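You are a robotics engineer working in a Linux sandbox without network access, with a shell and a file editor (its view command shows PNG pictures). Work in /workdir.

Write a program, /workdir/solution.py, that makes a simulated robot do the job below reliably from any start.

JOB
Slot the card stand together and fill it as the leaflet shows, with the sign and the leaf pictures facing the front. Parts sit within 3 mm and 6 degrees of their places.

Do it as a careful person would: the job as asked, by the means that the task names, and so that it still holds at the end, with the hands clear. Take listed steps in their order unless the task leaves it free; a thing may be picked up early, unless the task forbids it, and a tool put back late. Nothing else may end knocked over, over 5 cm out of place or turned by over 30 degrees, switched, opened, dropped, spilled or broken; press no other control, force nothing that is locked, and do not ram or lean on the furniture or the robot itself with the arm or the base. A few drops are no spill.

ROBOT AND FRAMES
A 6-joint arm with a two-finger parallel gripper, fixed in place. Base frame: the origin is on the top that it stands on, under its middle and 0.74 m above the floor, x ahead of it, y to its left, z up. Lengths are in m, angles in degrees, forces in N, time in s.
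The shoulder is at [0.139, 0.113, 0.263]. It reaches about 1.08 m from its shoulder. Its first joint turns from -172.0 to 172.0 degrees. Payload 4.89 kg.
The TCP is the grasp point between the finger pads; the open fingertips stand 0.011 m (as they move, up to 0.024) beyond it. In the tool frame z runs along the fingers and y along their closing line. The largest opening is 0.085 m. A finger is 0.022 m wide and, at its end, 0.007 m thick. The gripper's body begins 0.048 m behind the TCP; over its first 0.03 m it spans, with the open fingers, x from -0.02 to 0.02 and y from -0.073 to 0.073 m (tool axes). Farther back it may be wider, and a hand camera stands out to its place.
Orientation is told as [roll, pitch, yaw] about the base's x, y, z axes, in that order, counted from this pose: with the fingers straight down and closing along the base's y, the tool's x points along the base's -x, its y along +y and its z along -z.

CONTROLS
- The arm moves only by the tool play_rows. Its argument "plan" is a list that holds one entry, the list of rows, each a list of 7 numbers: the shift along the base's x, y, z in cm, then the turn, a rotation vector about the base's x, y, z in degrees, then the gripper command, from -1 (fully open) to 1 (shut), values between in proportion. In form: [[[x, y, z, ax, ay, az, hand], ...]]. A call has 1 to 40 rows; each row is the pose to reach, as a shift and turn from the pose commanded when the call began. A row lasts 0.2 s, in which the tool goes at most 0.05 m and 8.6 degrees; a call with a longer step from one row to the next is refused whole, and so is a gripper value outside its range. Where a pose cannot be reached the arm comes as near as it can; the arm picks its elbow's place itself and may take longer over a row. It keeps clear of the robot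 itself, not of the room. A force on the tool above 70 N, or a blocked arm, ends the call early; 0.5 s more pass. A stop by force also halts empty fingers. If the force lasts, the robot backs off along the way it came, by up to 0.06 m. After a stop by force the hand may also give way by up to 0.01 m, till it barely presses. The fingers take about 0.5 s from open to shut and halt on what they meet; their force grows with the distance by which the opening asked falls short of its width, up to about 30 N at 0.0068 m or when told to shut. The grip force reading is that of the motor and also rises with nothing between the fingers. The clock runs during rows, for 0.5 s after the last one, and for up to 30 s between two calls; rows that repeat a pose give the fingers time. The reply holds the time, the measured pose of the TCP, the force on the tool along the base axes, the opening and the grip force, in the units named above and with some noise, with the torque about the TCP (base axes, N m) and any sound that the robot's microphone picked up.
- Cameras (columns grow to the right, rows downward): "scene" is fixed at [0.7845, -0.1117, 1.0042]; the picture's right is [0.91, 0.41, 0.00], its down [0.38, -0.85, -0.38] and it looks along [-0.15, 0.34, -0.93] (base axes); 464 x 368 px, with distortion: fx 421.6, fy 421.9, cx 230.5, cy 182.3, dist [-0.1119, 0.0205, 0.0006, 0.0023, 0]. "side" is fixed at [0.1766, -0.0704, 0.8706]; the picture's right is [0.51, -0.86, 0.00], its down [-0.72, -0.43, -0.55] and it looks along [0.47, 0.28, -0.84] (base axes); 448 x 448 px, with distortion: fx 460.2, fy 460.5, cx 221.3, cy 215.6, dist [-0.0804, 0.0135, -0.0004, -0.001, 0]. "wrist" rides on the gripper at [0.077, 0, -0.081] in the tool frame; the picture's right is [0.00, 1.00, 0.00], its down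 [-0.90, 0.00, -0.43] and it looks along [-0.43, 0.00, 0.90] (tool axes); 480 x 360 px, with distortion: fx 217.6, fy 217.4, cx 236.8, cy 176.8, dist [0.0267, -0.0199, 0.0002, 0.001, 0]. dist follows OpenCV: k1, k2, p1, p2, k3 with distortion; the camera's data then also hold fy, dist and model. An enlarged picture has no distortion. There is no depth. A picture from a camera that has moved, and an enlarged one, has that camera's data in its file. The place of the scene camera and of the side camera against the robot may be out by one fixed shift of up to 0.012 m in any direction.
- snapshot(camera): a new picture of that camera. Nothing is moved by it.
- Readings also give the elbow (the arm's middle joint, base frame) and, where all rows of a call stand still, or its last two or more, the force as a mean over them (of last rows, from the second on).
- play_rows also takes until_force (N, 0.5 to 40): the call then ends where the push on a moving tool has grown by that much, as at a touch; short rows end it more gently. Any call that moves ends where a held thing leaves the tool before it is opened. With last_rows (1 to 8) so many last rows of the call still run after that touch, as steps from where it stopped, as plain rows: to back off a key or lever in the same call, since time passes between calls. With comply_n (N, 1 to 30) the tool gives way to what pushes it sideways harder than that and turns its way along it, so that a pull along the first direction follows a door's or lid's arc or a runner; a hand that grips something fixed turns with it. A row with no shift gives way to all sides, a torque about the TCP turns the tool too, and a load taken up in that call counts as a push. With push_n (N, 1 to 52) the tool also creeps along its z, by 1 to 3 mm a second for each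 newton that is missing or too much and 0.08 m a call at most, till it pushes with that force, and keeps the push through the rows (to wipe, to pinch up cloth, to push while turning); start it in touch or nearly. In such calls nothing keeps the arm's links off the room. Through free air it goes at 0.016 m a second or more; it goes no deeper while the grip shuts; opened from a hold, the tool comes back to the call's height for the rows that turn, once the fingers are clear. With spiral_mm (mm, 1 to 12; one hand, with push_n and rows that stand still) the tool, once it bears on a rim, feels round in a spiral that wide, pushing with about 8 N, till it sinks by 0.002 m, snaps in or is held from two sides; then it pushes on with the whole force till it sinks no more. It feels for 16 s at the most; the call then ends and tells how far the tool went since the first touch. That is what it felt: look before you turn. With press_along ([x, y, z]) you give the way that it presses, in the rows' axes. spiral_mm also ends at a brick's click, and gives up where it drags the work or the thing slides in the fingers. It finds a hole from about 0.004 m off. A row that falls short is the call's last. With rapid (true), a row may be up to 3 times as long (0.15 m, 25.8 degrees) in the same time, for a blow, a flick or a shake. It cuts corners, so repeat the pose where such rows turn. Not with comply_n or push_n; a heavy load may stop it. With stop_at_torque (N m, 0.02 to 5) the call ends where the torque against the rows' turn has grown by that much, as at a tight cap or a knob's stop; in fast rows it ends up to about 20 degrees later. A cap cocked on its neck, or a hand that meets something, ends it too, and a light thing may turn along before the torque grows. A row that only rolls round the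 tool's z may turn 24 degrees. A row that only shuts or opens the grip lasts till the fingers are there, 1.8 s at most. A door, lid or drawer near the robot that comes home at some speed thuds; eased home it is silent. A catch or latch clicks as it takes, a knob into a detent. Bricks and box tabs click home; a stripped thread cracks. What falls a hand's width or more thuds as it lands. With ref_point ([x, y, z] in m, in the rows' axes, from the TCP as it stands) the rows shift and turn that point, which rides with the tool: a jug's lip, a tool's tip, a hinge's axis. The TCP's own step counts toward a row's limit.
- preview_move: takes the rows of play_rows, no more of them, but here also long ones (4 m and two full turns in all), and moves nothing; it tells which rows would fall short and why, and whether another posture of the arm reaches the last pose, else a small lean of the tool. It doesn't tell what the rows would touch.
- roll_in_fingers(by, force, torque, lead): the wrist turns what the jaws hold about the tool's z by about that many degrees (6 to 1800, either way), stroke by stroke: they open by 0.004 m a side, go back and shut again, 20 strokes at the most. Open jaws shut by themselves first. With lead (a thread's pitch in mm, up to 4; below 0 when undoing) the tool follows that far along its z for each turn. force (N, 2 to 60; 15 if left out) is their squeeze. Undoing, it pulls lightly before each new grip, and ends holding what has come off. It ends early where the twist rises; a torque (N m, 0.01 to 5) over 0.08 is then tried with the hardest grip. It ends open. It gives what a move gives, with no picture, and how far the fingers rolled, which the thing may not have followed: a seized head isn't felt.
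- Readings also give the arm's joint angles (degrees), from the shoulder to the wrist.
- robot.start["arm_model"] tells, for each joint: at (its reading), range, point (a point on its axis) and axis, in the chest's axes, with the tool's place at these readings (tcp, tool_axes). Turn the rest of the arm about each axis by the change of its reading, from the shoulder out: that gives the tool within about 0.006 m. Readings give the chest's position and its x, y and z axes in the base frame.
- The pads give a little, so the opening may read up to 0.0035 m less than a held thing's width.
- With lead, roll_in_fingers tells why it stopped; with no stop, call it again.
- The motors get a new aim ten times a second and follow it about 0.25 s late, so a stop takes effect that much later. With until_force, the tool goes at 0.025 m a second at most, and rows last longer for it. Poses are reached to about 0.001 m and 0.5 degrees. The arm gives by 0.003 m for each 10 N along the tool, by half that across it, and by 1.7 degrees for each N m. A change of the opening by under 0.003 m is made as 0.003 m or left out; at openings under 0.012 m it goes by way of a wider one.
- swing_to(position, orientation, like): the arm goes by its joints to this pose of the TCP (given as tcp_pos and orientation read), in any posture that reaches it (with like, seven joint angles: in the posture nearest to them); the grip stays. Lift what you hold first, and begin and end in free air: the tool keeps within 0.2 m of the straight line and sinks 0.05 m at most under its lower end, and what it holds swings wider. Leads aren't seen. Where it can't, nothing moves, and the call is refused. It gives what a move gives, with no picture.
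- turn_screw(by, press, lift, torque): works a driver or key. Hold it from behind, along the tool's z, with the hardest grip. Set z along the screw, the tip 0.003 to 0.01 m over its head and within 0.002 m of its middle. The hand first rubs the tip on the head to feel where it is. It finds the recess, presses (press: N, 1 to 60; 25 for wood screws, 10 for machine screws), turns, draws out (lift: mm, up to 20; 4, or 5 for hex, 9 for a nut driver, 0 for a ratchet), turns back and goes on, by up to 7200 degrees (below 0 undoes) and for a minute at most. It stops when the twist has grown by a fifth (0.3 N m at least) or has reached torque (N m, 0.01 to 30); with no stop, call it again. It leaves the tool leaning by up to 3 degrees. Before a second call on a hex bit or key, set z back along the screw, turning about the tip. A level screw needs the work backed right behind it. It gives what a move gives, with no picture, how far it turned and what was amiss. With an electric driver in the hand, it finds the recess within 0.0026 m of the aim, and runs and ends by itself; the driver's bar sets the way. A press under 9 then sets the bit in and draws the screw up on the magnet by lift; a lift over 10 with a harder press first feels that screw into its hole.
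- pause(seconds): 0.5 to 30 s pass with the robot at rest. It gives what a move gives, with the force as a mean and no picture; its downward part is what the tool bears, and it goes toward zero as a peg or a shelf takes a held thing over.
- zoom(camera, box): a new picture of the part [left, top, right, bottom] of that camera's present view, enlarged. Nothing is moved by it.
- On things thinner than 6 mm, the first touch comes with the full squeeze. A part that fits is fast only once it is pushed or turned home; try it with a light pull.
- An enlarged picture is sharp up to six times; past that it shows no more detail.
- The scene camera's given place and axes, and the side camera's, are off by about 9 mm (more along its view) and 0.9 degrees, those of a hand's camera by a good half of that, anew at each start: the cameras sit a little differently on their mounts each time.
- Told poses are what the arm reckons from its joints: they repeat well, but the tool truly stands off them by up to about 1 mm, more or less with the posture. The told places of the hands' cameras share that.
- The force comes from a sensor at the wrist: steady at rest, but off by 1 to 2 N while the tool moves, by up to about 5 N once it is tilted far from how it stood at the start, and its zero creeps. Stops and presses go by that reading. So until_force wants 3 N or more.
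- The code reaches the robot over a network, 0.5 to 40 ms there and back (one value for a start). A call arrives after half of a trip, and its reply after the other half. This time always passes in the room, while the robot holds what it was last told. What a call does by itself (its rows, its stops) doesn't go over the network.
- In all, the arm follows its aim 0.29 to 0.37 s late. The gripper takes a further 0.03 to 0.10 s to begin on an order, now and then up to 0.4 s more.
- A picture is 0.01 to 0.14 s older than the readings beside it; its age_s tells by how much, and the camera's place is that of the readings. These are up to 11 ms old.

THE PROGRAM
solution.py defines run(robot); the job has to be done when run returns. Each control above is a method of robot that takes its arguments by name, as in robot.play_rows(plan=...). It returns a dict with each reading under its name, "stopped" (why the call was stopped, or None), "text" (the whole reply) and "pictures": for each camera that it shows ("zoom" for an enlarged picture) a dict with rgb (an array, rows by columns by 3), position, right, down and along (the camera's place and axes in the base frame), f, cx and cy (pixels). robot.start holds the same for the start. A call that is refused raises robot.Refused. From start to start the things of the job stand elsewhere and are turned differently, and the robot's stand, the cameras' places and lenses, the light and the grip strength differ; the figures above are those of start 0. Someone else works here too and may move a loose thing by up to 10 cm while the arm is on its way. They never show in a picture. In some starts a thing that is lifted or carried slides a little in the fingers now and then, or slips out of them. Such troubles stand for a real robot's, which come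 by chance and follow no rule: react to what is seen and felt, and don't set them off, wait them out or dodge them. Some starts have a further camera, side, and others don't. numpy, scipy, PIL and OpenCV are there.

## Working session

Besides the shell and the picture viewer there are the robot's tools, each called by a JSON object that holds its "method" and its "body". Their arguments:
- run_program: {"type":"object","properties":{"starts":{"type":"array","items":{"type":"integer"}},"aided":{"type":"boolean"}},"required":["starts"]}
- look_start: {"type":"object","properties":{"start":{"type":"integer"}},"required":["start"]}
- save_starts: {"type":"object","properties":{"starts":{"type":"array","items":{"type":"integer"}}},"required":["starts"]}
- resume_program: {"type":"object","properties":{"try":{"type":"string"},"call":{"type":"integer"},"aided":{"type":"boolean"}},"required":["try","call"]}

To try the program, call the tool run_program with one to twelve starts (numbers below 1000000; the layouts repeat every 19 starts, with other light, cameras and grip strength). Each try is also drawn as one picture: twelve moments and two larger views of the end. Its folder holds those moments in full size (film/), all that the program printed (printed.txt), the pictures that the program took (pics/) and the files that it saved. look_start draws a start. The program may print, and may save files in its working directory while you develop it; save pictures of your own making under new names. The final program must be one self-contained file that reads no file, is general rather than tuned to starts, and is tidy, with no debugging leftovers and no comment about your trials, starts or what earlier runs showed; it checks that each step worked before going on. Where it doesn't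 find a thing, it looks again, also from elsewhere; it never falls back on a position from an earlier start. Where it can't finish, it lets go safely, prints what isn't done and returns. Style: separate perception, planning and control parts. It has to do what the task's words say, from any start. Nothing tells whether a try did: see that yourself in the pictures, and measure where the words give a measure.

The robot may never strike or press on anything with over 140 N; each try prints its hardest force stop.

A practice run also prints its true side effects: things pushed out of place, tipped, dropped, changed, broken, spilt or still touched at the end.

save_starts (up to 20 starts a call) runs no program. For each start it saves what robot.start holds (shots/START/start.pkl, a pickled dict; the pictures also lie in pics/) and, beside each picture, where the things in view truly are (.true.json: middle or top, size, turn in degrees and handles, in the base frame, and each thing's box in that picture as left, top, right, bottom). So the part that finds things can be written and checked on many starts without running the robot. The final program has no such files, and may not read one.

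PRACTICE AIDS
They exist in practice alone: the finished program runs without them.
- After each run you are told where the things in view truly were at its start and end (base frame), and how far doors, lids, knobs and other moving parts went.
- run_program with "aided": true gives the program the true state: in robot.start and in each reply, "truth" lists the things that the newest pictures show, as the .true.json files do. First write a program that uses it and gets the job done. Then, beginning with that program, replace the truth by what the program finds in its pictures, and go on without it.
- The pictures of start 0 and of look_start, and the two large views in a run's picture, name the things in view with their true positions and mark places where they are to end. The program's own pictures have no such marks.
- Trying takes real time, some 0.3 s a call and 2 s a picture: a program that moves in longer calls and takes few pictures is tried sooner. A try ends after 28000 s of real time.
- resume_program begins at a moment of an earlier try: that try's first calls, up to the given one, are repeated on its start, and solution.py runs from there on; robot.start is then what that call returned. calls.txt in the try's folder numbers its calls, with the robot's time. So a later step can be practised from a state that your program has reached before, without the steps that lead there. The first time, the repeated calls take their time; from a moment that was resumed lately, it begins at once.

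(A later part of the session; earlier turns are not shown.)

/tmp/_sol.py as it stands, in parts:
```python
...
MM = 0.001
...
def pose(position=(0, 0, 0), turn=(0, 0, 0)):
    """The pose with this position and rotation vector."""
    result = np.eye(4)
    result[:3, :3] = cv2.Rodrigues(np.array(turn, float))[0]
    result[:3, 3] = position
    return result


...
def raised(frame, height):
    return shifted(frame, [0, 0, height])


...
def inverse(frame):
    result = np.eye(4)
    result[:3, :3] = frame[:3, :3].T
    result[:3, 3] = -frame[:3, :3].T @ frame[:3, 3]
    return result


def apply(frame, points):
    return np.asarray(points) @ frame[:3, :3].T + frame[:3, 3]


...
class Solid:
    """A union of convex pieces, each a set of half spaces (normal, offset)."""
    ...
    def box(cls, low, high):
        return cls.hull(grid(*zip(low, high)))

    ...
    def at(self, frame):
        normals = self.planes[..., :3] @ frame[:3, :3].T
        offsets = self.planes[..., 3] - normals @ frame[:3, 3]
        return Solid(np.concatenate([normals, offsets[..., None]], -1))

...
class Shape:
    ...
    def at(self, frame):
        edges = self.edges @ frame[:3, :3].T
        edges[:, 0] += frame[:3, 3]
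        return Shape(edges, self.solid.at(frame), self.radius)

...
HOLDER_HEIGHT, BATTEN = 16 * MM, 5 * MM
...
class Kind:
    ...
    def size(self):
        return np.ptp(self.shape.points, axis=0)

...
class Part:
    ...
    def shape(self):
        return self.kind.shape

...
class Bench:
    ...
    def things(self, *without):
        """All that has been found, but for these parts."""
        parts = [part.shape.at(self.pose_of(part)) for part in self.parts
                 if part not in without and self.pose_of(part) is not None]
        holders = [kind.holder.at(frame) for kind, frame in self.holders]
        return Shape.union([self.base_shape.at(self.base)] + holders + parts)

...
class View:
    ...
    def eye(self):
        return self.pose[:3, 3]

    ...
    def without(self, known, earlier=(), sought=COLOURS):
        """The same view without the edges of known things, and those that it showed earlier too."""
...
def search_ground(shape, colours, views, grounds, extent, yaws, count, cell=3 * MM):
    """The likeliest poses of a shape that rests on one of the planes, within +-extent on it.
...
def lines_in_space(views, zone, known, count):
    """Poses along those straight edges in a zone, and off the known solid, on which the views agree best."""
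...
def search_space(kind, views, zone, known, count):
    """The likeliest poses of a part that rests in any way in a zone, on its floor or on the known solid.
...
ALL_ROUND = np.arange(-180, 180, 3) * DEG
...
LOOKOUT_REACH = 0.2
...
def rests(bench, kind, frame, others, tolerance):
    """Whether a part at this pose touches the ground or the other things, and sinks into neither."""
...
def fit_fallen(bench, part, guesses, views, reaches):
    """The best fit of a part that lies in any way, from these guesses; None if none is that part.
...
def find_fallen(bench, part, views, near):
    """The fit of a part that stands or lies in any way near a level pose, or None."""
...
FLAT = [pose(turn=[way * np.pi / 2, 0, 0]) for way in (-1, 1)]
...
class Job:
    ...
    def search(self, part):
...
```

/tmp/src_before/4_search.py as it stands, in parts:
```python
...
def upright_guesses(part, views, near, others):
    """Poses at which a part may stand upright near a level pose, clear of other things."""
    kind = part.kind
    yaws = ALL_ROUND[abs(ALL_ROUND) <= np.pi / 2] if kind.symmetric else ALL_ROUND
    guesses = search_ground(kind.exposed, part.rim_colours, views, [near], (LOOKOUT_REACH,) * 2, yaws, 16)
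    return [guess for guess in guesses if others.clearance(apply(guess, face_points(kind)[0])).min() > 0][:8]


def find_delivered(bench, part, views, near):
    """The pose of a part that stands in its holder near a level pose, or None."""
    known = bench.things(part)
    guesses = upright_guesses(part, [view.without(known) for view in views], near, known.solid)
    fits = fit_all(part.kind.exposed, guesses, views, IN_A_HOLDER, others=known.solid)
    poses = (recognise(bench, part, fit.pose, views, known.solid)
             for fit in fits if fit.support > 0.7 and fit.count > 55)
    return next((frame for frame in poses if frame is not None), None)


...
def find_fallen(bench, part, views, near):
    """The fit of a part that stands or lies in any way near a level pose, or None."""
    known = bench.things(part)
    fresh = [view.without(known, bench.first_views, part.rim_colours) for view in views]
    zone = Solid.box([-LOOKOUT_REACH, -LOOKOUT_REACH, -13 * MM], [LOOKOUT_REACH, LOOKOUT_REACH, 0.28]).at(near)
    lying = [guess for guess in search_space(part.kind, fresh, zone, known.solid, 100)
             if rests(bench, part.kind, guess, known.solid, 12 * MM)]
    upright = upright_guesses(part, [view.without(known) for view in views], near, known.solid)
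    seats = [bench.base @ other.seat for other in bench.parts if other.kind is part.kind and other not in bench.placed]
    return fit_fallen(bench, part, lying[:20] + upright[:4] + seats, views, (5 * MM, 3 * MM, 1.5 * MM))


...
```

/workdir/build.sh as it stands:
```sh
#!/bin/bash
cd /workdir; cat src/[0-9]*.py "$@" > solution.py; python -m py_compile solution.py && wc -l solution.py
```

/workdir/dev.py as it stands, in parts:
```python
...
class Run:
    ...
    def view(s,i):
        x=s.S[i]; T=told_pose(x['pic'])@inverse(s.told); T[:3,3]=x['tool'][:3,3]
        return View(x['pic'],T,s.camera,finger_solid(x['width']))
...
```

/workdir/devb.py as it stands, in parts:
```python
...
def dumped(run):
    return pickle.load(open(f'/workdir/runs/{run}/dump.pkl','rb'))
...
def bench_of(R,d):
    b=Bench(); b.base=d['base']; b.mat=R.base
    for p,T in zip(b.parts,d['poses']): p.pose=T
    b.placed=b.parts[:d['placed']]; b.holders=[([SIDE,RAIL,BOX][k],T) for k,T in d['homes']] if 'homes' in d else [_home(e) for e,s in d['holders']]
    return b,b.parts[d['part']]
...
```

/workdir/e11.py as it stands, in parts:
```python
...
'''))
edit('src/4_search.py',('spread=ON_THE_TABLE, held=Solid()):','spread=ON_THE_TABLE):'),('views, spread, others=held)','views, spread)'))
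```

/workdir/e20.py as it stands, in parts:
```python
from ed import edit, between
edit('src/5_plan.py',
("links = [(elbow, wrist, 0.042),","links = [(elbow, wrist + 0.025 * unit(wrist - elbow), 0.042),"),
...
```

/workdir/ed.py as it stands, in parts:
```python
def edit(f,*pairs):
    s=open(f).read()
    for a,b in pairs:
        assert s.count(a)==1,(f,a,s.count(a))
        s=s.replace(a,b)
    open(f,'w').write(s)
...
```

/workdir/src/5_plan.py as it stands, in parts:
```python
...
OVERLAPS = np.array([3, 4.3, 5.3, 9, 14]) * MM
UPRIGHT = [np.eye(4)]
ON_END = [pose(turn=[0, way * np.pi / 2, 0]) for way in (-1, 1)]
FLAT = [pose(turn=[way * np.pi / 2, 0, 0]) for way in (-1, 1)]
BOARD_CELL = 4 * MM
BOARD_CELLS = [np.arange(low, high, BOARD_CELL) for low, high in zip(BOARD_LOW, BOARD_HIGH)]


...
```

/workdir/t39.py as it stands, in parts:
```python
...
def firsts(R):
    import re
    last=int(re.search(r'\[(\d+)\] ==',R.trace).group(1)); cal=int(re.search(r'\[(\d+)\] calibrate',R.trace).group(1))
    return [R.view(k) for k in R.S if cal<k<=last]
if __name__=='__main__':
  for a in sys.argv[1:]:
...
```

View /tmp/a.png

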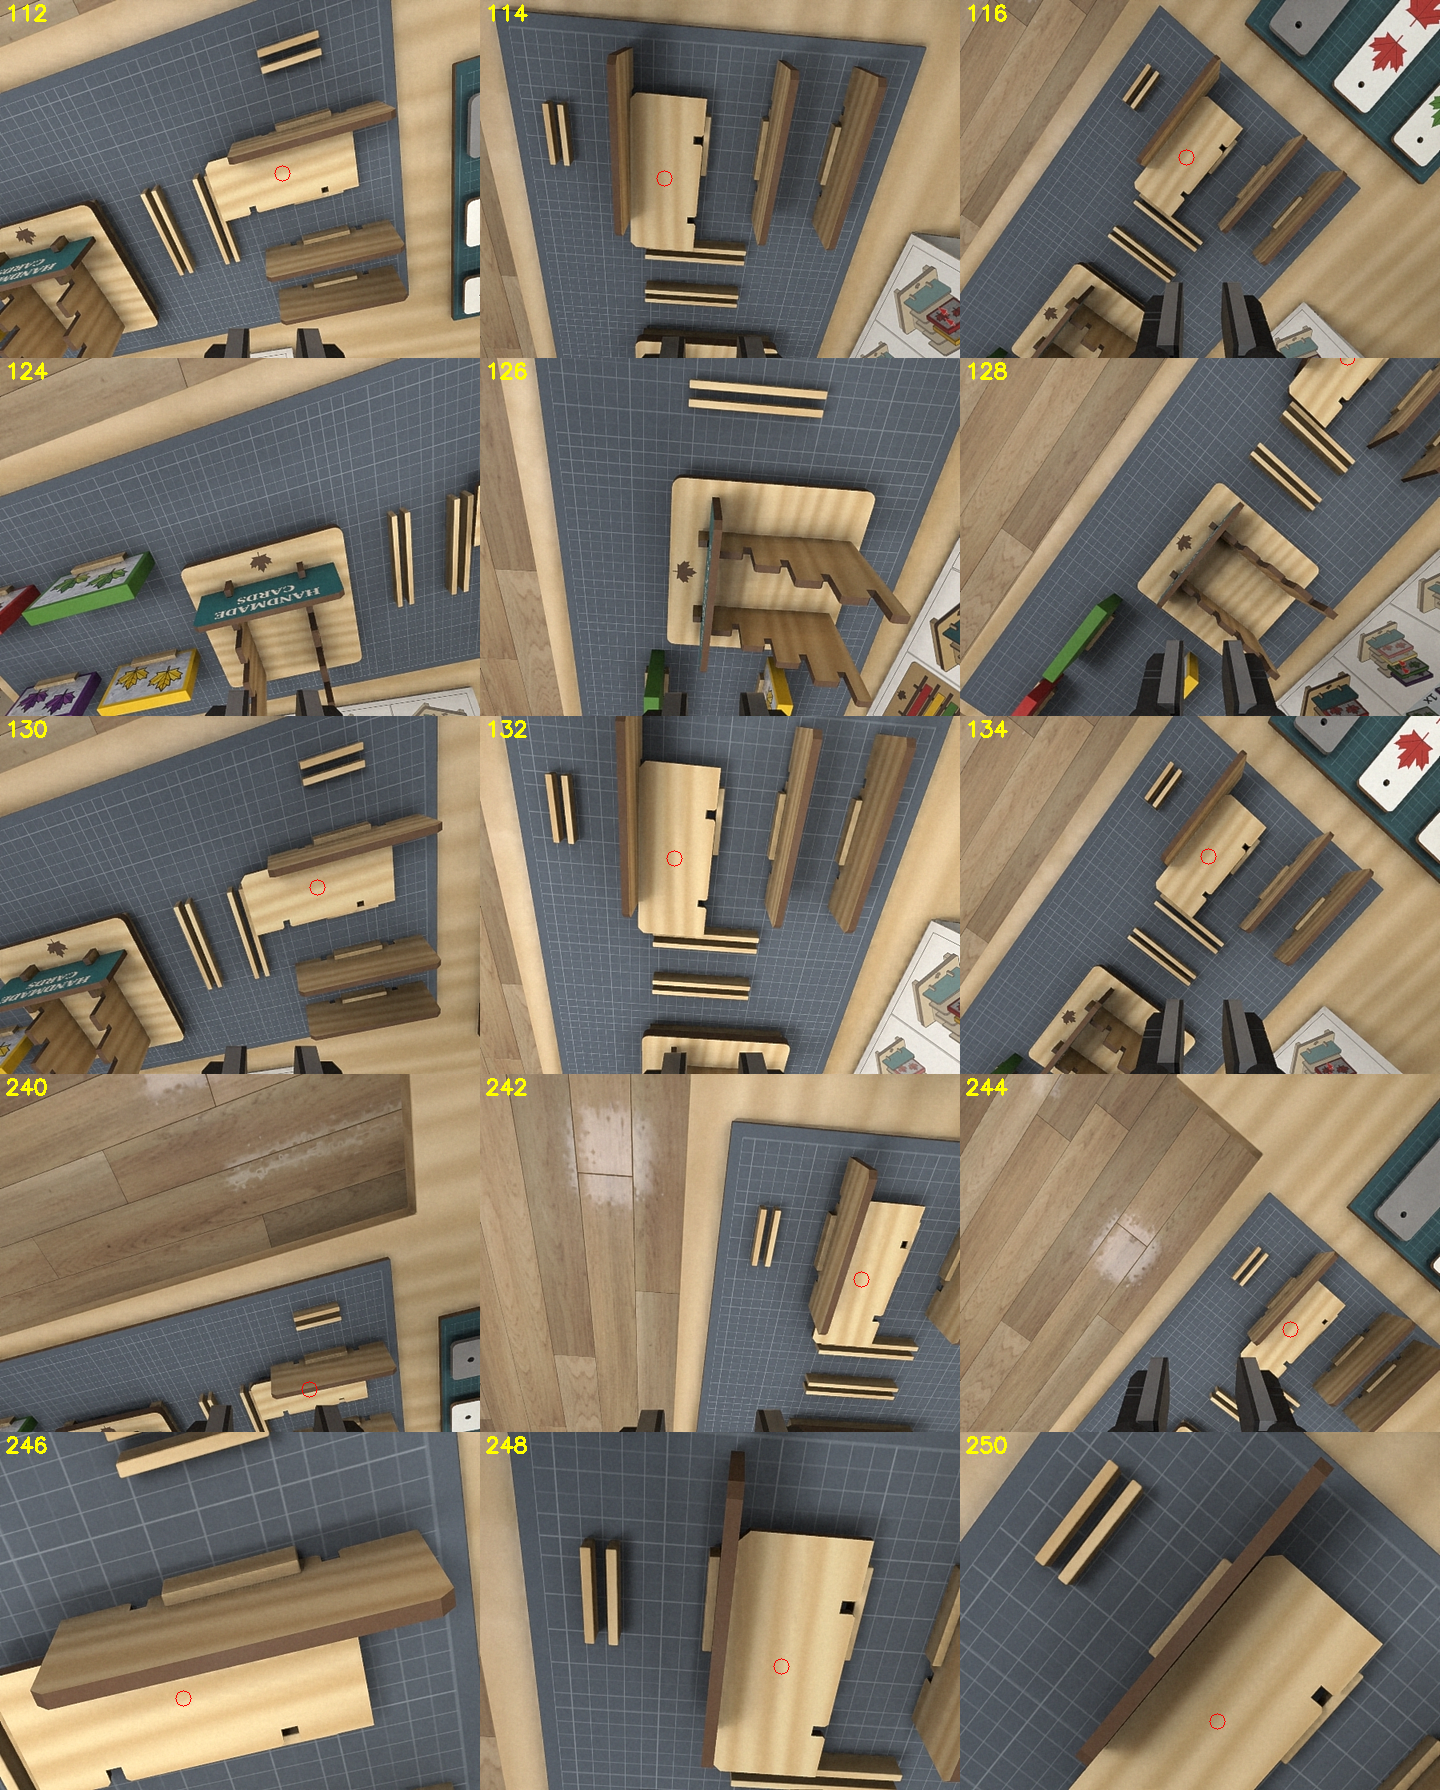

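```bash
cd /workdir; cat src/2_kit.py | sed -n 1,300p; grep -c find_fallen runs/*/trace.txt | grep -v ":0" | tr '\n' ' '
```

```text
# ======================================================================================
# The kit and its leaflet
# ======================================================================================
# A part's own frame lies at the middle of its foot with z up. Sides, rails and boxes run along
# their x; a side rises toward +x, and the front of the base, a rail or a box is at -y.

PLY = 6 * MM
BASE_WIDTH, BASE_DEPTH, BASE_HEIGHT = 160 * MM, 163 * MM, 30 * MM
RUNNER_LOW, RUNNER_HIGH = np.array([[60, -76, 0], [72, 76, 18]]) * MM
SLOT_WIDTH = 6.5 * MM
SLOT_PLAY = 0.35 * MM
SIDE_OFFSET, SIDE_SETBACK = 36 * MM, 7 * MM
SIDE_LENGTH, SIDE_HEIGHT = 130 * MM, 132 * MM
TABS = ((-51.5 * MM, -33.5 * MM), (13.5 * MM, 49.5 * MM))
TAB_DEPTH = 11 * MM
FIRST_NOTCH, STEP_RUN, STEP_RISE = -53 * MM, 26 * MM, 20 * MM
NOTCH_FLOOR, NOTCH_DEPTH, NOTCH_WIDTH = 20 * MM, 12 * MM, 6.7 * MM
LEAD_IN = 1.5 * MM
RAIL_LENGTH, RAIL_HEIGHT, RAIL_CORNER, RAIL_NOTCH = 136 * MM, 60 * MM, 5 * MM, 8 * MM
BOX_LENGTH, BOX_THICKNESS, BOX_HEIGHT = 108 * MM, 15 * MM, 78 * MM
PLY_RADIUS, BOX_RADIUS = 0.3 * MM, 1.4 * MM
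HOLDER_HEIGHT, BATTEN = 16 * MM, 5 * MM
BOARD_LOW, BOARD_HIGH = np.array([[-380, -188], [380, 142]]) * MM  # round the base as it is delivered
BOARD_THICKNESS = 9 * MM
LEAFLET_ZONE = Solid.hull([(x, y, z) for x in (-1, 1) for y, z in ((0.16, 0), (0.25, 0.28), (1, 0.28), (1, 0))])


def base_shape():
    up = np.array([0, 0, 1.0])
    half = np.array([BASE_WIDTH / 2, BASE_DEPTH / 2])
    rims = [(-half, half, 9 * MM, 1)]
    for x, (front, back) in itertools.product((-SIDE_OFFSET, SIDE_OFFSET), TABS):
        rims.append(([x - SLOT_WIDTH / 2, SIDE_SETBACK + front - SLOT_PLAY],
                     [x + SLOT_WIDTH / 2, SIDE_SETBACK + back + SLOT_PLAY], 0, -1))
    edges = []
    for low, high, rounding, outside in rims:
        corners = np.array([[low[0], low[1], BASE_HEIGHT], [high[0], low[1], BASE_HEIGHT],
                            [high[0], high[1], BASE_HEIGHT], [low[0], high[1], BASE_HEIGHT]])
        for start, end in zip(corners, np.roll(corners, -1, 0)):
            along = unit(end - start)
            wall = outside * np.cross(along, up)
            edges += edge_points(start + rounding * along, end - rounding * along,
                                 [up, wall], [-20 * MM * wall, -20 * MM * up])
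    inner, outer = SIDE_OFFSET - SLOT_WIDTH / 2, SIDE_OFFSET + SLOT_WIDTH / 2
    strips = [Solid.box([left, -half[1], RUNNER_HIGH[2]], [right, half[1], BASE_HEIGHT])
              for left, right in ((-half[0], -outer), (-inner, inner), (outer, half[0]))]
    runners = [Solid.box(RUNNER_LOW * [side, 1, 1], RUNNER_HIGH * [side, 1, 1]) for side in (-1, 1)]
    return Shape(np.array(edges), Solid.union(strips + runners))


def side_shape():
    end = SIDE_LENGTH / 2
    outline = [(-end, TAB_DEPTH)]
    for front, back in TABS:
        outline += [(front, TAB_DEPTH), (front, 0), (back, 0), (back, TAB_DEPTH)]
    outline += [(end, TAB_DEPTH), (end, SIDE_HEIGHT)]
    for level in range(4, -1, -1):
        front = FIRST_NOTCH + level * STEP_RUN - NOTCH_WIDTH / 2
        back = front + NOTCH_WIDTH
        floor = NOTCH_FLOOR + level * STEP_RISE
        low, high = floor + NOTCH_DEPTH, floor + NOTCH_DEPTH + STEP_RISE
        outline += [(back + LEAD_IN, high), (back, high - LEAD_IN), (back, floor),
                    (front, floor), (front, low - LEAD_IN), (front - LEAD_IN, low)]
    return plate(outline + [(-end, NOTCH_FLOOR + NOTCH_DEPTH)], PLY, PLY_RADIUS)


def rail_shape():
    end = RAIL_LENGTH / 2
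    outline = [(-end, 0)]
    for middle in (-SIDE_OFFSET, SIDE_OFFSET):
        left, right = middle - NOTCH_WIDTH / 2, middle + NOTCH_WIDTH / 2
        outline += [(left, 0), (left, RAIL_NOTCH), (right, RAIL_NOTCH), (right, 0)]
    outline += [(end, 0), (end, RAIL_HEIGHT - RAIL_CORNER), (end - RAIL_CORNER, RAIL_HEIGHT),
                (RAIL_CORNER - end, RAIL_HEIGHT), (-end, RAIL_HEIGHT - RAIL_CORNER)]
    return plate(outline, PLY, PLY_RADIUS)


def holder_shape(length, height, thickness):
    """The two battens between which a part of this thickness stands when it is delivered."""
    batten = block(length, BATTEN, height)
    return Shape.union([batten.at(pose([0, side * (thickness + 1 * MM + BATTEN) / 2, 0])) for side in (-1, 1)])


@dataclass(eq=False)
class Kind:
    """What parts of one shape have in common."""
    shape: Shape
    holder: Shape
    entry: float  # how far above its place on the stand it may first meet the stand
    pinch: tuple  # x and z of the point on its faces that the fingertips go down to

    @cached_property
    def size(self):
        return np.ptp(self.shape.points, axis=0)

    @property
    def slotted(self):
        return self.size[1] < SLOT_WIDTH

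    @property
    def symmetric(self):
        return self.pinch[0] == 0

    @cached_property
    def exposed(self):
        """Its shape without the edges that a holder would cover."""
        x, _, z = self.shape.points.T
        return self.shape.only((z > HOLDER_HEIGHT) | (abs(x) > 0.44 * self.size[0]))

    @cached_property
    def corners(self):
        return self.shape.points[ConvexHull(self.shape.points).vertices]

    @property
    def middle(self):
        return np.array([0, 0, self.size[2] / 2])

    def outline(self, face):
        """The edges round its front (-1) or back (1) face."""
        return self.shape.only(self.shape.normals[:, 1, 1] * face > 0.9)

    def turned_over(self, frame, axis):
        """A pose turned by half about an axis through the part's middle."""
        middle = pose(self.middle)
        return frame @ middle @ pose(turn=np.pi * np.eye(3)[axis]) @ inverse(middle)


SIDE = Kind(side_shape(), holder_shape(100 * MM, 18 * MM, PLY), TAB_DEPTH, (10 * MM, 58 * MM))
RAIL = Kind(rail_shape(), holder_shape(50 * MM, 14 * MM, PLY), NOTCH_DEPTH + STEP_RISE, (0, RAIL_HEIGHT - 20 * MM))
BOX = Kind(block(BOX_LENGTH, BOX_THICKNESS, BOX_HEIGHT, BOX_RADIUS), holder_shape(60 * MM, 18 * MM, BOX_THICKNESS),
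           RAIL_HEIGHT - RAIL_NOTCH - NOTCH_DEPTH, (0, BOX_HEIGHT - 18 * MM))


@dataclass(eq=False)
class Part:
    """A part of the kit, with what is known of its whereabouts."""
    name: str
    kind: Kind
    colour: str
    seat: np.ndarray  # its place on the finished stand, in the base's frame
    pose: np.ndarray = None
    hints: list = field(default_factory=list)  # positions near which it was lost

    @property
    def shape(self):
        return self.kind.shape

    @property
    def printed(self):
        return self.colour != "wood"

    @property
    def rim_colours(self):
        return {self.colour, "wood"} if self.kind.slotted else {self.colour}


def leaflet():
    """The parts in the order in which the leaflet puts them on the base."""
    foot = BASE_HEIGHT - TAB_DEPTH

    def notch(level):
        return np.array([0, SIDE_SETBACK + FIRST_NOTCH + level * STEP_RUN, foot + NOTCH_FLOOR + level * STEP_RISE])

    parts = [Part(f"{name} stepped side", SIDE, "wood", pose([x, SIDE_SETBACK, foot], [0, 0, 90 * DEG]))
             for name, x in (("right", SIDE_OFFSET), ("left", -SIDE_OFFSET))]
    parts += [Part(f"plain rail {level}" if level else "sign rail", RAIL, "wood" if level else "teal",
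                   pose(notch(level) - [0, 0, RAIL_NOTCH])) for level in range(5)]
    parts += [Part(f"{colour} card box", BOX, colour, pose(notch(level) + [0, STEP_RUN / 2, NOTCH_DEPTH + STEP_RISE]))
              for level, colour in enumerate(("red", "yellow", "green", "purple"))]
    return parts


class Bench:
    """What is known of the things on the table."""

    def __init__(self):
        self.base_shape = base_shape()
        self.base = None
        self.mat = None  # where the base stood at first, amid the kit
        self.parts = leaflet()
        self.placed = []
        self.holders = []  # for each, the kind of part that it takes and its pose
        self.first_views = []  # of the kit as it was laid out
        self.foiled = []  # tool poses that were tried and didn't work, each with a radius to shun

    @property
    def floor(self):
        return self.base[2, 3]

    @property
    def due(self):
        """The part whose turn it is, or None when all are on the stand."""
        return next((part for part in self.parts if part not in self.placed), None)

    def pose_of(self, part):
        return self.base @ part.seat if part in self.placed else part.pose

    def unplace(self, part):
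        """Count a part as loose again, at the pose that it has on the stand."""
        part.pose = self.pose_of(part)
        self.placed.remove(part)
        return part

    def is_seated(self, part, frame):
        """Whether a part at this pose is in its place on the stand, with some tolerance to spare."""
        middle = pose(part.kind.middle)
        ways = [frame] if part.printed or not part.kind.symmetric else [frame, part.kind.turned_over(frame, 2)]
        gaps = [gap(way @ middle, self.base @ part.seat @ middle) for way in ways]
        return any(distance < 2.5 * MM and angle < 4 * DEG for distance, angle in gaps)

    def frame(self):
        """The base with the slotted parts on it so far, in the base's frame."""
        parts = [part.shape.at(part.seat) for part in self.placed if part.kind.slotted]
        return Shape.union([self.base_shape] + parts)

    def stand(self):
        """The same with the boxes on it as well, which hide some of its edges."""
        frame = self.frame()
        boxes = [part.shape.solid.at(part.seat) for part in self.placed if not part.kind.slotted]
        return Shape(frame.edges, Solid.union([frame.solid] + boxes))

    def things(self, *without):
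        """All that has been found, but for these parts."""
        parts = [part.shape.at(self.pose_of(part)) for part in self.parts
                 if part not in without and self.pose_of(part) is not None]
        holders = [kind.holder.at(frame) for kind, frame in self.holders]
        return Shape.union([self.base_shape.at(self.base)] + holders + parts)

    def top(self):
        """The height of the tallest thing that the kit puts in the hand's way."""
        return max(self.floor + SIDE_HEIGHT, self.things().points[:, 2].max())

    def skyline(self, load, points):
        """The height at which each point of the hand and its load clears the things near it."""
        tops = self.things(load).points[::2]
        away = np.linalg.norm(points[:, None, :2] - tops[:, :2], axis=2)
        return (tops[:, 2] + 25 * MM - 2 * np.maximum(away - 30 * MM, 0)).max(1)

    def insets(self, points):
        """How far these points lie inside the rim of the kit's board, as seen from above."""
        flat = apply(inverse(self.mat), points)[..., :2]
        return np.minimum(flat - BOARD_LOW, BOARD_HIGH - flat).min(-1)

    def altitudes(self, points, margin=0.0):
        """How high these points are above the board, or above the table if not inset by that margin."""
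        return points[..., 2] - self.floor + BOARD_THICKNESS * (self.insets(points) < margin)


# ======================================================================================
# The hand
# ======================================================================================

FULL_OPENING, FINGER_WIDTH = 85 * MM, 22 * MM
FINGERS_DOWN = np.diag([-1.0, 1, -1, 1])
CAMERA_PLACE, CAMERA_SLANT = np.array([77, 0, -81]) * MM, 25.5 * DEG
CAMERA_CORNER = np.array([105, 0, -75]) * MM


def fingertip(opening):
    """How far the fingertips stand beyond the TCP."""
    return 24 * MM - 13 * MM * (opening / FULL_OPENING) ** 2.6


@lru_cache
def finger_hulls(opening):
    """Corner points of the convex pieces of the fingers and the palm, in the tool frame."""
    def band(half_width, inner, outer, *heights):
        return MM * grid([-half_width, half_width], [inner, outer], heights)

    pad, tip = opening / 2 / MM, fingertip(opening) / MM
    pieces = [band(11.5, pad, pad + 8, tip - 38, tip),
              band(8, pad + 7, pad + 15, tip - 42, tip - 9),
              np.vstack([band(14, pad + 7, pad + 28, tip - 39), band(14, 52, 66 + pad / 5, -55)]),
              np.vstack([band(20, pad + 3, pad + 21, tip - 42), band(20, 5, 22, -70)]),
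              band(24, 0, 40, -90, -48)]
    return np.array([piece * [1, side, 1] for piece in pieces for side in (-1, 1)])


@lru_cache
def finger_solid(opening):
    return Solid.union(Solid.hull(piece) for piece in finger_hulls(opening))


def pinched(held):
    """A part's pose in the tool's frame once the pads have squared up and centred its faces."""
    normal = held[:3, 1] * np.sign(held[1, 1])
    result = held.copy()
    result[:3, :3] = pose(turn=np.cross(normal, [0, 1, 0]))[:3, :3] @ held[:3, :3]
    result[1, 3] = 0
    return result
runs/014_start26/trace.txt:6 runs/014_start27/trace.txt:2 runs/014_start28/trace.txt:11 runs/015_start29/trace.txt:12 runs/015_start30/trace.txt:4 runs/015_start31/trace.txt:9 runs/015_start32/trace.txt:14 runs/015_start33/trace.txt:9 runs/015_start34/trace.txt:5 runs/016_start29/trace.txt:1 runs/016_start31/trace.txt:5 runs/016_start32/trace.txt:6 runs/016_start33/trace.txt:9 runs/016_start34/trace.txt:10 runs/017_start29/trace.txt:10 runs/017_start33/trace.txt:2 runs/017_start34/trace.txt:8 runs/017_start35/trace.txt:6 runs/017_start36/trace.txt:12 runs/017_start37/trace.txt:9 runs/022_start38/trace.txt:10 runs/022_start39/trace.txt:6 runs/022_start40/trace.txt:5 runs/022_start41/trace.txt:14 runs/022_start42/trace.txt:6 runs/022_start43/trace.txt:4 runs/027_start44/trace.txt:15 runs/027_start45/trace.txt:13 runs/027_start46/trace.txt:9 runs/027_start47/trace.txt:13 runs/027_start48/trace.txt:6 runs/027_start49/trace.txt:8 runs/028_start50/trace.txt:4 runs/028_start51/trace.txt:6 runs/028_start52/trace.txt:30 runs/028_start53/trace.txt:5 runs/028_start54/trace.txt:9 runs/028_start55/trace.txt:9 runs/029_start56/trace.txt:2 runs/029_start57/trace.txt:2 runs/029_start58/trace.txt:2 runs/029_start59/trace.txt:1 runs/030_start60/trace.txt:2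 runs/030_start61/trace.txt:2 runs/030_start62/trace.txt:1 runs/030_start63/trace.txt:2 runs/031_start65/trace.txt:1 runs/032_start70/trace.txt:5 runs/032_start71/trace.txt:1 runs/032_start72/trace.txt:1 runs/032_start73/trace.txt:2 runs/034_start74/trace.txt:5 runs/034_start75/trace.txt:7 runs/034_start77/trace.txt:9 runs/034_start78/trace.txt:4 runs/036_start100/trace.txt:4 runs/036_start101/trace.txt:1 runs/039_start106/trace.txt:1 runs/039_start107/trace.txt:1 runs/039_start111/trace.txt:3 runs/039_start114/trace.txt:1 runs/039_start115/trace.txt:1 runs/043_start1002/trace.txt:7 runs/043_start1008/trace.txt:2 runs/043_start1027/trace.txt:2 runs/043_start112/trace.txt:1 runs/044_start1008/trace.txt:1 runs/044_start124/trace.txt:29 runs/044_start126/trace.txt:3 
```

```bash
cd /workdir; cat > t78.py <<'EOF'
from devb import *
R=Run('044_start124'); D=dumped('044_start124')
true=pose([.496,.1677,.028])
def flat_guesses(bench,part,views,near,count=6):
    kind=part.kind; out=[]
    for lay in FLAT[:1 if kind.symmetric else 2]:
        lay=pose([0,0,kind.size[1]/2])@lay@pose(-kind.middle)
        g=search_ground(kind.shape.at(lay),part.rim_colours,views,[raised(near,h) for h in (0,HOLDER_HEIGHT)],(LOOKOUT_REACH,)*2,ALL_ROUND,count)
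        out+=[x@lay for x in g]
    return out
for k,ids in ((0,[112,114,116]),(4,[130,132,134]),(7,[142,144,146])):
    d=D[k]; b,p=bench_of(R,d); near=d['arg'][0]
    b.first_views=[R.view(i) for i in R.S if 13<i<37 and R.S[i]['cam']=='wrist']
    views=[R.view(i) for i in ids]
    known=b.things(p); fresh=[v.without(known,b.first_views,p.rim_colours) for v in views]
    zone = Solid.box([-LOOKOUT_REACH, -LOOKOUT_REACH, -13 * MM], [LOOKOUT_REACH, LOOKOUT_REACH, 0.28]).at(near)
    t=time.time(); G=search_space(p.kind,fresh,zone,known.solid,100); print('space',time.time()-t)
    print([(n,round(np.linalg.norm(apply(g,p.kind.middle)-true[:3,3])*1000),rests(b,p.kind,g,known.solid,.012)) for n,g in enumerate(G) if np.linalg.norm(apply(g,p.kind.middle)-true[:3,3])<.02])
    print('lines',[ (l[:3,3]*1000).round().tolist()+l[:3,0].round(1).tolist() for l in lines_in_space(fresh,zone,known.solid,30)][:12])
    t=time.time(); G=flat_guesses(b,p,fresh,near); print('flat',time.time()-t)
    for g in G: print('  ',apply(g,p.kind.middle)*1000,g[:3,0],rests(b,p.kind,g,known.solid,.012))
    f=fit_fallen(b,p,G,views,(5*MM,3*MM,1.5*MM)); print(f and (f.support,f.count,f.merit,apply(f.pose,p.kind.middle)))
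EOF
python t78.py
```

```text
space 2.267216682434082
[(11, 15, np.False_), (18, 10, np.False_), (22, 10, np.False_), (29, 15, np.False_), (30, 2, np.True_), (41, 10, np.False_), (60, 20, np.True_), (84, 16, np.False_), (90, 11, np.False_), (94, 12, np.False_)]
lines [[537.0, 176.0, 34.0, 1.0, 0.0, 0.0], [525.0, 174.0, 10.0, 1.0, 0.0, 0.1], [671.0, 202.0, 132.0, 0.5, 0.4, -0.8], [442.0, 139.0, 117.0, 0.2, 0.2, 1.0], [522.0, 167.0, 33.0, 1.0, 0.0, 0.1], [440.0, 143.0, 107.0, 0.2, 0.2, 1.0], [428.0, 174.0, 27.0, 0.0, 1.0, -0.0], [500.0, 149.0, 20.0, 1.0, -0.0, -0.0], [480.0, 154.0, 62.0, 1.0, -0.0, 0.2], [496.0, 131.0, 83.0, 1.0, -0.0, -0.0], [480.0, 132.0, 82.0, 1.0, -0.0, -0.0], [514.0, 149.0, 19.0, 1.0, -0.0, 0.0]]
flat 0.24972295761108398
   [494.68 150.86  27.92] [-1.    0.02  0.  ] False
   [497.68 150.81  11.92] [-1.   -0.03  0.  ] False
   [494.68 150.86  27.92] [ 1.   -0.02  0.  ] True
   [494.62 147.86  11.92] [ 1.   -0.02  0.  ] True
   [495.47 195.86  27.92] [1.   0.03 0.  ] True
   [495.15 177.86  11.92] [ 1.   -0.07  0.  ] False
(np.float64(0.7078523035230347), 224, np.float64(8.21725165349582), array([0.5 , 0.15, 0.03]))
space 1.8545739650726318
[(83, 15, np.True_)]
lines [[586.0, 364.0, 7.0, 1.0, -0.0, -0.0], [547.0, 375.0, 98.0, 0.0, 0.7, -0.7], [468.0, 36.0, 9.0, 1.0, -0.0, -0.0], [685.0, 32.0, 10.0, 1.0, -0.0, -0.0], [489.0, 148.0, 2.0, 1.0, -0.0, 0.0], [448.0, 142.0, 108.0, 0.3, 0.1, 1.0], [580.0, 107.0, 233.0, -0.4, 0.4, 0.8], [561.0, 34.0, 10.0, 1.0, -0.0, -0.0], [467.0, 253.0, 257.0, 0.4, -0.5, 0.8], [670.0, 2.0, 2.0, 1.0, -0.0, -0.0], [664.0, 32.0, 9.0, 1.0, -0.0, -0.0], [584.0, 34.0, 9.0, 1.0, -0.0, -0.0]]
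flat 0.3912968635559082
   [707.69   2.38  11.92] [ 1.   -0.02  0.  ] True
   [460.7  288.78  27.92] [-1.    0.02  0.  ] True
   [497.58 168.11  27.92] [-1.    0.02  0.  ] True
   [569.71   4.81  11.92] [ 1.   -0.02  0.  ] True
   [707.69   2.38  11.92] [-1.    0.02  0.  ] True
   [460.65 285.78  27.92] [1.   0.03 0.  ] True
(np.float64(0.9126815980629549), 235, np.float64(16.510544645345057), array([0.5 , 0.17, 0.03]))
space 1.8048291206359863
[(59, 15, np.True_), (99, 15, np.True_)]
lines [[384.0, 268.0, 9.0, 0.0, 1.0, -0.0], [578.0, 2.0, 0.0, 1.0, -0.0, 0.0], [384.0, 236.0, 9.0, 0.0, 1.0, -0.0], [505.0, 35.0, 8.0, 1.0, -0.0, 0.0], [383.0, 169.0, 9.0, 0.0, 1.0, 0.0], [427.0, 141.0, 105.0, 0.0, 0.1, 1.0], [334.0, 317.0, 1.0, 0.0, 1.0, 0.0], [333.0, 161.0, 0.0, 0.0, 1.0, -0.0], [382.0, 105.0, 9.0, 0.0, 1.0, -0.0], [525.0, 34.0, 9.0, 1.0, -0.0, 0.0], [428.0, 36.0, 8.0, 1.0, -0.0, 0.0], [381.0, 97.0, 194.0, 0.2, 0.4, 0.9]]
flat 0.3687169551849365
   [457.04 286.11  27.92] [-1.   -0.03  0.  ] True
   [457.04 286.11  27.92] [1.   0.03 0.  ] True
   [496.92 165.39  27.92] [-1.    0.02  0.  ] True
   [629.1    4.04  11.92] [-1.    0.02  0.  ] True
   [496.97 168.39  27.92] [ 1.   -0.07  0.  ] True
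   [629.1    4.04  11.92] [ 1.   -0.02  0.  ] True
(np.float64(0.7485750594851827), 192, np.float64(10.47127063543753), array([0.5 , 0.17, 0.03]))
```

```bash
cd /workdir; grep -l "find_fallen" t*.py; f=$(grep -l "find_fallen" t*.py | sort -V | tail -1); echo $f; cat $f; cat t66.py | head -40
```

```text
t39.py
t41.py
t53.py
t53.py
from devb import *
from t39 import firsts
import sys,re
# find_fallen on the close views (with and without the wide ones) where the refit was doubtful
for run in sys.argv[1:]:
    R=Run(run); F=firsts(R); old={int(m.group(1)):m.group(2) for m in re.finditer(r'\[(\d+)\] +refit_fallen (.*)',R.trace)}
    finds={int(m.group(1)) for m in re.finditer(r'\[(\d+)\] +find_fallen (.*)',R.trace)}
    for d in dumped(run):
        i=d['i']
        if i not in old or not d['arg']: continue
        o=re.search(r'\d\.\d\d/\d+/-?\d+|None',old[i]).group(0)
        if o!='None' and float(o[:4])>=0.85: continue
        b,p=bench_of(R,d); b.first_views=F; idx=[i]
        while idx[-1]-2 in R.S and len(idx)<3+p.printed: idx.append(idx[-1]-2)
        views=[R.view(k) for k in idx[::-1]]; t=time.time()
        c=apply(d['arg'][0],p.kind.middle); near=b.mat.copy(); near[:2,3]=c[:2]
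        word={'side':'stepped side','rail':'rail'}.get(p.name.split()[-1],p.name if 'box' in p.name else 'rail')
        known=[apply(b.pose_of(q),q.kind.middle) for q in b.parts if q is not p and b.pose_of(q) is not None]
        T=[x for k in idx for x in R.truth(k) if word in x['name'] and min(np.linalg.norm(np.array(known)-x['centre'],axis=1))>.008]
        T=min(T,key=lambda x:np.linalg.norm(x['centre']-c)) if T else None
        f=find_fallen(b,p,views,near)
        print(run[-11:],i,p.name[:12].ljust(12),'old',o,T and ((c-T['centre'])*1000).round(),'new',f and f'{f.support:.2f}/{f.count}/{f.merit:.0f}','err',f and T and ((apply(f.pose,p.kind.middle)-T['centre'])*1000).round(),f'{time.time()-t:.0f}s',flush=True)
from sim import *
import collections
b=bench('a',10); p=b.parts[10]; x,y,a=map(float,sys.argv[1].split(','))
p.pose=drop_flat(b,p,b.base@pv([x,y,0,0,0,a])@pv([0,-39,0,-90,0,0]))
self=Room(K,b,p); frame=p.pose; seen=set(); everything = Shape.union([self.things, self.kind.shape.at(frame)])
print([(s*1000).round()[:2].tolist() for s in self.slides(frame)])
for g in edge_grasps(p.kind,frame):
    t=frame@g.tool
    if not self.above_floor(t,g.width,g.opening) or grip_area(p.kind,g)<18e-6 or t[0,0]>0 or not self.hand_clear(t,g.opening,everything): continue
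    j=K.solve(t)
    if j is None: continue
    c,r=K.body(j); rel=apply(inverse(b.base),c)*1000
    a=everything.solid.clearance(c)-r; l=self.leaflet.clearance(c)-r; f=c[:,2]-b.floor-.025-r
    key=(round(np.arcsin(t[0,2])/DEG),round(np.arcsin(t[1,2])/DEG),round(apply(inverse(b.base),t[:3,3])[0]*100))
    if key in seen: continue
    seen.add(key); print(key,'things %.0f'%(a.min()*1000),a.argmin(),len(a),rel[a.argmin()].round(),'leaflet %.0f'%(l.min()*1000),'floor %.0f'%(f.min()*1000),(j/DEG).round())
```

```bash
cd /workdir; cat t39.py | head -12; cat > t79.py <<'EOF'
# regression set for find_fallen from lookouts: truth = the next convincing refit of that part
from devb import *
import sys,re
def cases(run):
    R=Run(run); lines=R.trace.splitlines(); out=[]
    if not hasattr(R,'base'): return R,out
    D={}
    for d in dumped(run):
        if d['arg']: D.setdefault(d['i'],[]).append(d)
    for n,l in enumerate(lines):
        m=re.match(r'\[(\d+)\] +find_fallen (.*?) (\d\.\d\d/\d+/-?\d+|None)',l)
        if not m or (n+1<len(lines) and lines[n+1].startswith(f'[{m.group(1)}]    refit')): continue
        truth=None
        for k in lines[n+1:]:
            if '==' in k or 'SHOVE' in k or 'MOVE' in k:
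                if '==' in k and 'wasn' in ''.join(lines[lines.index(k):lines.index(k)+3]): continue
                break
            q=re.match(r'\[(\d+)\] +refit_fallen '+m.group(2)+r' \d\.\d\d/\d+/(-?\d+) c=\[(.*?)\] up=\[(.*?)\]',k)
            if q and int(q.group(2))>=15: truth=np.array(q.group(3).split(),float)/1000; up=np.array(q.group(4).split(),float); break
        i=int(m.group(1))
        if truth is None or i not in D: continue
        d=D[i][0]
        if abs(apply(inverse(d['arg'][0]),truth)[:2]).max()>0.15: continue
        out.append((d,truth,up))
    return R,out
def setup(R,d):
    b,p=bench_of(R,d); i=d['i']
    first=int(re.search(r'\[(\d+)\] ==',R.trace).group(1)); cal=int(re.search(r'\[(\d+)\] calibrate',R.trace).group(1))
    b.first_views=[R.view(k) for k in R.S if cal<k<=first and R.S[k]['cam']=='wrist']
    idx=[i]
    while len(idx)<3:
        k=[k for k in (idx[-1]-2,idx[-1]-3) if k in R.S]
        if not k: break
        idx.append(k[0])
    return b,p,[R.view(k) for k in idx[::-1]]
if __name__=='__main__':
    for run in sys.argv[1:]:
        try: R,C=cases(run)
        except Exception as e: print(run,repr(e)); continue
        for d,truth,up in C:
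            b,p,views=setup(R,d); t=time.time(); f=find_fallen(b,p,views,d['arg'][0])
            err=None if f is None else round(np.linalg.norm(apply(f.pose,p.kind.middle)-truth)*1000)
            print(run,d['i'],p.name[:12].ljust(12),'flat' if abs(up[1])>.97 else 'tilt',f and f'{f.support:.2f}/{f.count}/{f.merit:.0f}','err',err,'OK' if err is not None and err<25 else 'MISS',f'{time.time()-t:.0f}s',flush=True)
EOF
RUNS=$(grep -l find_fallen runs/0{22,27,28,29,3?,4?}*/trace.txt | cut -d/ -f2); echo $RUNS | wc -w; echo $RUNS > /tmp/runs.txt
export OMP_NUM_THREADS=1 OPENBLAS_NUM_THREADS=1; (echo $RUNS | tr ' ' '\n' | awk 'NR%2' | xargs python t79.py > /tmp/o1.txt 2>&1 &  sleep 3; echo $RUNS | tr ' ' '\n' | awk 'NR%2==0' | xargs python t79.py > /tmp/o2.txt 2>&1; wait); cat /tmp/o1.txt /tmp/o2.txt > /tmp/old.txt; grep -c OK /tmp/old.txt; grep -v OK /tmp/old.txt
```

```text
from devb import *
import sys
# re-run the fallen search on recorded views
def firsts(R):
    import re
    last=int(re.search(r'\[(\d+)\] ==',R.trace).group(1)); cal=int(re.search(r'\[(\d+)\] calibrate',R.trace).group(1))
    return [R.view(k) for k in R.S if cal<k<=last]
if __name__=='__main__':
  for a in sys.argv[1:]:
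    run,idx=a.split(':'); R=Run(run); F=firsts(R)
    for i in map(int,idx.split(',')):
        d=[d for d in dumped(run) if d['i']==i][0]; b,p=bench_of(R,d); b.first_views=F
49
Still running in the background as job /tmp/bash_jobs.1000/93d43df7d437 (pid 12662).
```

```bash
cat /tmp/bash_jobs.1000/93d43df7d437/stdout | tail -n +14
```

```text
164
027_start44 121 sign rail    tilt None err None MISS 8s
027_start48 280 red card box tilt None err None MISS 8s
028_start52 758 green card b flat 0.70/145/7 err 80 MISS 9s
034_start75 436 purple card  flat None err None MISS 8s
043_start1002 134 plain rail 2 tilt 0.75/65/12 err 318 MISS 6s
022_start41 159 plain rail 2 flat None err None MISS 7s
022_start41 187 plain rail 2 flat 0.69/72/9 err 310 MISS 7s
027_start49 171 plain rail 1 tilt 0.75/68/10 err 303 MISS 8s
028_start55 166 plain rail 1 tilt None err None MISS 7s
028_start55 178 plain rail 1 tilt None err None MISS 8s
032_start70 391 green card b tilt None err None MISS 11s
032_start70 397 green card b tilt None err None MISS 7s
044_start124 116 plain rail 1 flat 0.76/74/11 err 287 MISS 9s
044_start124 134 plain rail 1 flat 0.75/64/10 err 291 MISS 9s
044_start124 146 plain rail 1 flat None err None MISS 7s
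044_start124 176 plain rail 1 flat None err None MISS 6s
044_start124 208 plain rail 1 flat 0.75/71/9 err 284 MISS 6s
044_start124 244 plain rail 1 flat 0.75/275/8 err 47 MISS 7s
```

```bash
cd /workdir; cat ed.py; rm -rf src_v5; cp -r src src_v5; grep -n "^FLAT\|^ON_END\|^UPRIGHT" src/*.py; cat > e21.py <<'EOF'
from ed import *
edit('src/5_plan.py','''UPRIGHT = [np.eye(4)]
ON_END = [pose(turn=[0, way * np.pi / 2, 0]) for way in (-1, 1)]
FLAT = [pose(turn=[way * np.pi / 2, 0, 0]) for way in (-1, 1)]
''','')
edit('src/2_kit.py','''

def base_shape():''','''UPRIGHT = [np.eye(4)]
ON_END = [pose(turn=[0, way * np.pi / 2, 0]) for way in (-1, 1)]
FLAT = [pose(turn=[way * np.pi / 2, 0, 0]) for way in (-1, 1)]


def base_shape():''')
edit('src/4_search.py','''def find_delivered(''','''def flat_guesses(part, views, near):
    """Poses at which a part may lie flat near a level pose, on the board or on the holders."""
    kind, grounds = part.kind, [near, raised(near, HOLDER_HEIGHT)]
    lays = [pose([0, 0, kind.size[1] / 2]) @ way @ pose(-kind.middle) for way in FLAT[:1 if kind.symmetric else 2]]
    return [guess @ lay for lay in lays for guess in
            search_ground(kind.shape.at(lay), part.rim_colours, views, grounds, (LOOKOUT_REACH,) * 2, ALL_ROUND, 24)]


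def find_delivered(''')
edit('src/4_search.py','''    upright = upright_guesses(part, [view.without(known) for view in views], near, known.solid)
    seats =''','''    flat = [guess for guess in flat_guesses(part, fresh, near) if rests(bench, part.kind, guess, known.solid, 4 * MM)]
    upright = upright_guesses(part, [view.without(known) for view in views], near, known.solid)
    seats =''')
edit('src/4_search.py','lying[:20] + upright[:4] + seats','lying[:20] + flat[:12] + upright[:4] + seats')
EOF
python e21.py; export OMP_NUM_THREADS=1 OPENBLAS_NUM_THREADS=1; python t79.py 044_start124 022_start41 > /tmp/o1.txt & sleep 2; python t79.py 028_start52 034_start75 > /tmp/o2.txt; wait; cat /tmp/o1.txt /tmp/o2.txt
```

```text
def edit(f,*pairs):
    s=open(f).read()
    for a,b in pairs:
        assert s.count(a)==1,(f,a,s.count(a))
        s=s.replace(a,b)
    open(f,'w').write(s)
def between(f,a,b,new):
    s=open(f).read(); i=s.index(a); j=len(s) if b is None else s.index(b,i)
    open(f,'w').write(s[:i]+new+s[j:])
src/5_plan.py:147:UPRIGHT = [np.eye(4)]
src/5_plan.py:148:ON_END = [pose(turn=[0, way * np.pi / 2, 0]) for way in (-1, 1)]
src/5_plan.py:149:FLAT = [pose(turn=[way * np.pi / 2, 0, 0]) for way in (-1, 1)]
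044_start124 116 plain rail 1 flat 0.76/74/11 err 287 MISS 10s
044_start124 134 plain rail 1 flat 0.75/64/10 err 291 MISS 11s
044_start124 146 plain rail 1 flat None err None MISS 9s
044_start124 176 plain rail 1 flat None err None MISS 6s
044_start124 208 plain rail 1 flat 0.75/71/9 err 284 MISS 10s
044_start124 244 plain rail 1 flat 0.75/275/8 err 47 MISS 9s
044_start124 266 plain rail 1 flat 0.81/312/13 err 2 OK 8s
044_start124 476 green card b tilt 0.95/276/20 err 1 OK 7s
044_start124 524 green card b flat 0.95/227/19 err 0 OK 9s
022_start41 76 left stepped tilt 0.92/554/18 err 1 OK 9s
022_start41 159 plain rail 2 flat None err None MISS 8s
022_start41 171 plain rail 2 flat 0.85/204/15 err 2 OK 8s
022_start41 187 plain rail 2 flat 0.69/72/9 err 310 MISS 8s
022_start41 205 plain rail 2 flat 0.93/186/21 err 2 OK 6s
022_start41 294 plain rail 3 tilt 0.85/414/15 err 0 OK 9s
022_start41 375 yellow card  tilt 0.99/363/24 err 1 OK 3s
022_start41 422 green card b tilt 0.82/268/10 err 2 OK 8s
022_start41 469 purple card  flat 0.95/293/20 err 1 OK 6s
022_start41 487 purple card  flat 0.92/310/20 err 1 OK 7s
022_start41 536 purple card  tilt 0.86/285/15 err 1 OK 7s
022_start41 580 purple card  tilt 0.92/291/18 err 0 OK 7s
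028_start52 55 right steppe tilt 0.93/441/18 err 1 OK 12s
028_start52 101 left stepped tilt 0.82/646/13 err 0 OK 14s
028_start52 168 sign rail    tilt 0.92/413/20 err 0 OK 10s
028_start52 266 plain rail 2 flat 0.87/291/14 err 2 OK 10s
028_start52 302 plain rail 2 tilt 0.81/337/13 err 2 OK 9s
028_start52 344 plain rail 2 tilt 0.75/371/11 err 0 OK 10s
028_start52 410 plain rail 3 tilt 0.95/397/21 err 0 OK 8s
028_start52 517 yellow card  tilt 0.96/359/22 err 1 OK 7s
028_start52 535 yellow card  tilt 0.95/358/23 err 1 OK 9s
028_start52 553 yellow card  tilt 0.98/360/23 err 1 OK 10s
028_start52 571 yellow card  tilt 0.96/362/23 err 0 OK 8s
028_start52 589 yellow card  tilt 0.98/366/23 err 1 OK 8s
028_start52 607 yellow card  tilt 0.96/365/23 err 1 OK 8s
028_start52 682 green card b flat 0.79/264/12 err 2 OK 10s
028_start52 758 green card b flat 0.70/145/7 err 80 MISS 11s
028_start52 772 green card b flat 0.89/127/15 err 11 OK 11s
028_start52 791 green card b flat 0.94/311/21 err 0 OK 6s
028_start52 831 green card b flat 0.96/310/23 err 1 OK 6s
028_start52 849 green card b flat 0.94/311/23 err 0 OK 6s
028_start52 867 green card b flat 1.00/313/22 err 0 OK 7s
028_start52 917 green card b flat 0.93/336/22 err 0 OK 8s
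034_start75 199 red card box tilt 0.88/316/15 err 1 OK 8s
034_start75 297 yellow card  tilt 0.92/296/18 err 1 OK 10s
034_start75 418 purple card  flat 0.84/354/10 err 2 OK 8s
034_start75 436 purple card  flat None err None MISS 9s
034_start75 442 purple card  flat 0.77/317/10 err 2 OK 7sTraceback (most recent call last):
  File "/workdir/e21.py", line 2, in <module>
    edit('src/5_plan.py','''UPRIGHT = [np.eye(4)]
    ~~~~^^^^^^^^^^^^^^^^^^^^^^^^^^^^^^^^^^^^^^^^^
    ON_END = [pose(turn=[0, way * np.pi / 2, 0]) for way in (-1, 1)]
    ^^^^^^^^^^^^^^^^^^^^^^^^^^^^^^^^^^^^^^^^^^^^^^^^^^^^^^^^^^^^^^^^
    FLAT = [pose(turn=[way * np.pi / 2, 0, 0]) for way in (-1, 1)]
    ^^^^^^^^^^^^^^^^^^^^^^^^^^^^^^^^^^^^^^^^^^^^^^^^^^^^^^^^^^^^^^
    ''','')
    ^^^^^^^
  File "/workdir/ed.py", line 3, in edit
    for a,b in pairs:
        ^^^
ValueError: too many values to unpack (expected 2)
```

```bash
cd /workdir; cat >> ed.py <<'EOF'
def sub(f,a,b): edit(f,(a,b))
EOF
sed -i 's/^edit(/sub(/' e21.py; python e21.py && diff -r src src_v5 | wc -l; export OMP_NUM_THREADS=1 OPENBLAS_NUM_THREADS=1; python t79.py 044_start124 > /tmp/o1.txt & sleep 2; python t79.py 022_start41 034_start75 > /tmp/o2.txt; wait; cat /tmp/o1.txt; grep flat /tmp/o2.txt
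```

```text
26
044_start124 116 plain rail 1 flat 0.93/206/18 err 1 OK 11s
044_start124 134 plain rail 1 flat 0.91/235/17 err 0 OK 8s
044_start124 146 plain rail 1 flat 0.75/192/10 err 2 OK 9s
044_start124 176 plain rail 1 flat 0.86/242/14 err 2 OK 7s
044_start124 208 plain rail 1 flat 0.75/71/9 err 284 MISS 10s
044_start124 244 plain rail 1 flat 0.85/218/15 err 2 OK 7s
044_start124 266 plain rail 1 flat 0.81/312/13 err 2 OK 9s
044_start124 476 green card b tilt 0.95/276/20 err 1 OK 6s
044_start124 524 green card b flat 0.95/227/19 err 0 OK 7s
022_start41 159 plain rail 2 flat 0.87/323/16 err 1 OK 10s
022_start41 171 plain rail 2 flat 0.85/204/15 err 2 OK 7s
022_start41 187 plain rail 2 flat 0.85/273/15 err 1 OK 8s
022_start41 205 plain rail 2 flat 0.93/186/21 err 2 OK 7s
022_start41 469 purple card  flat 0.95/293/20 err 1 OK 7s
022_start41 487 purple card  flat 0.92/310/20 err 1 OK 7s
034_start75 418 purple card  flat 0.84/354/10 err 2 OK 8s
034_start75 436 purple card  flat None err None MISS 8s
034_start75 442 purple card  flat 0.77/317/10 err 2 OK 6s
```

```bash
cd /workdir; export OMP_NUM_THREADS=1 OPENBLAS_NUM_THREADS=1; ./build.sh rec.py; cat > /tmp/reg.sh <<'EOF'
cd /workdir; export OMP_NUM_THREADS=1 OPENBLAS_NUM_THREADS=1
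cat /tmp/runs.txt | xargs python t79.py > /tmp/new.txt 2>&1
EOF
nohup bash /tmp/reg.sh > /dev/null 2>&1 &
```

```text
2421 solution.py
```

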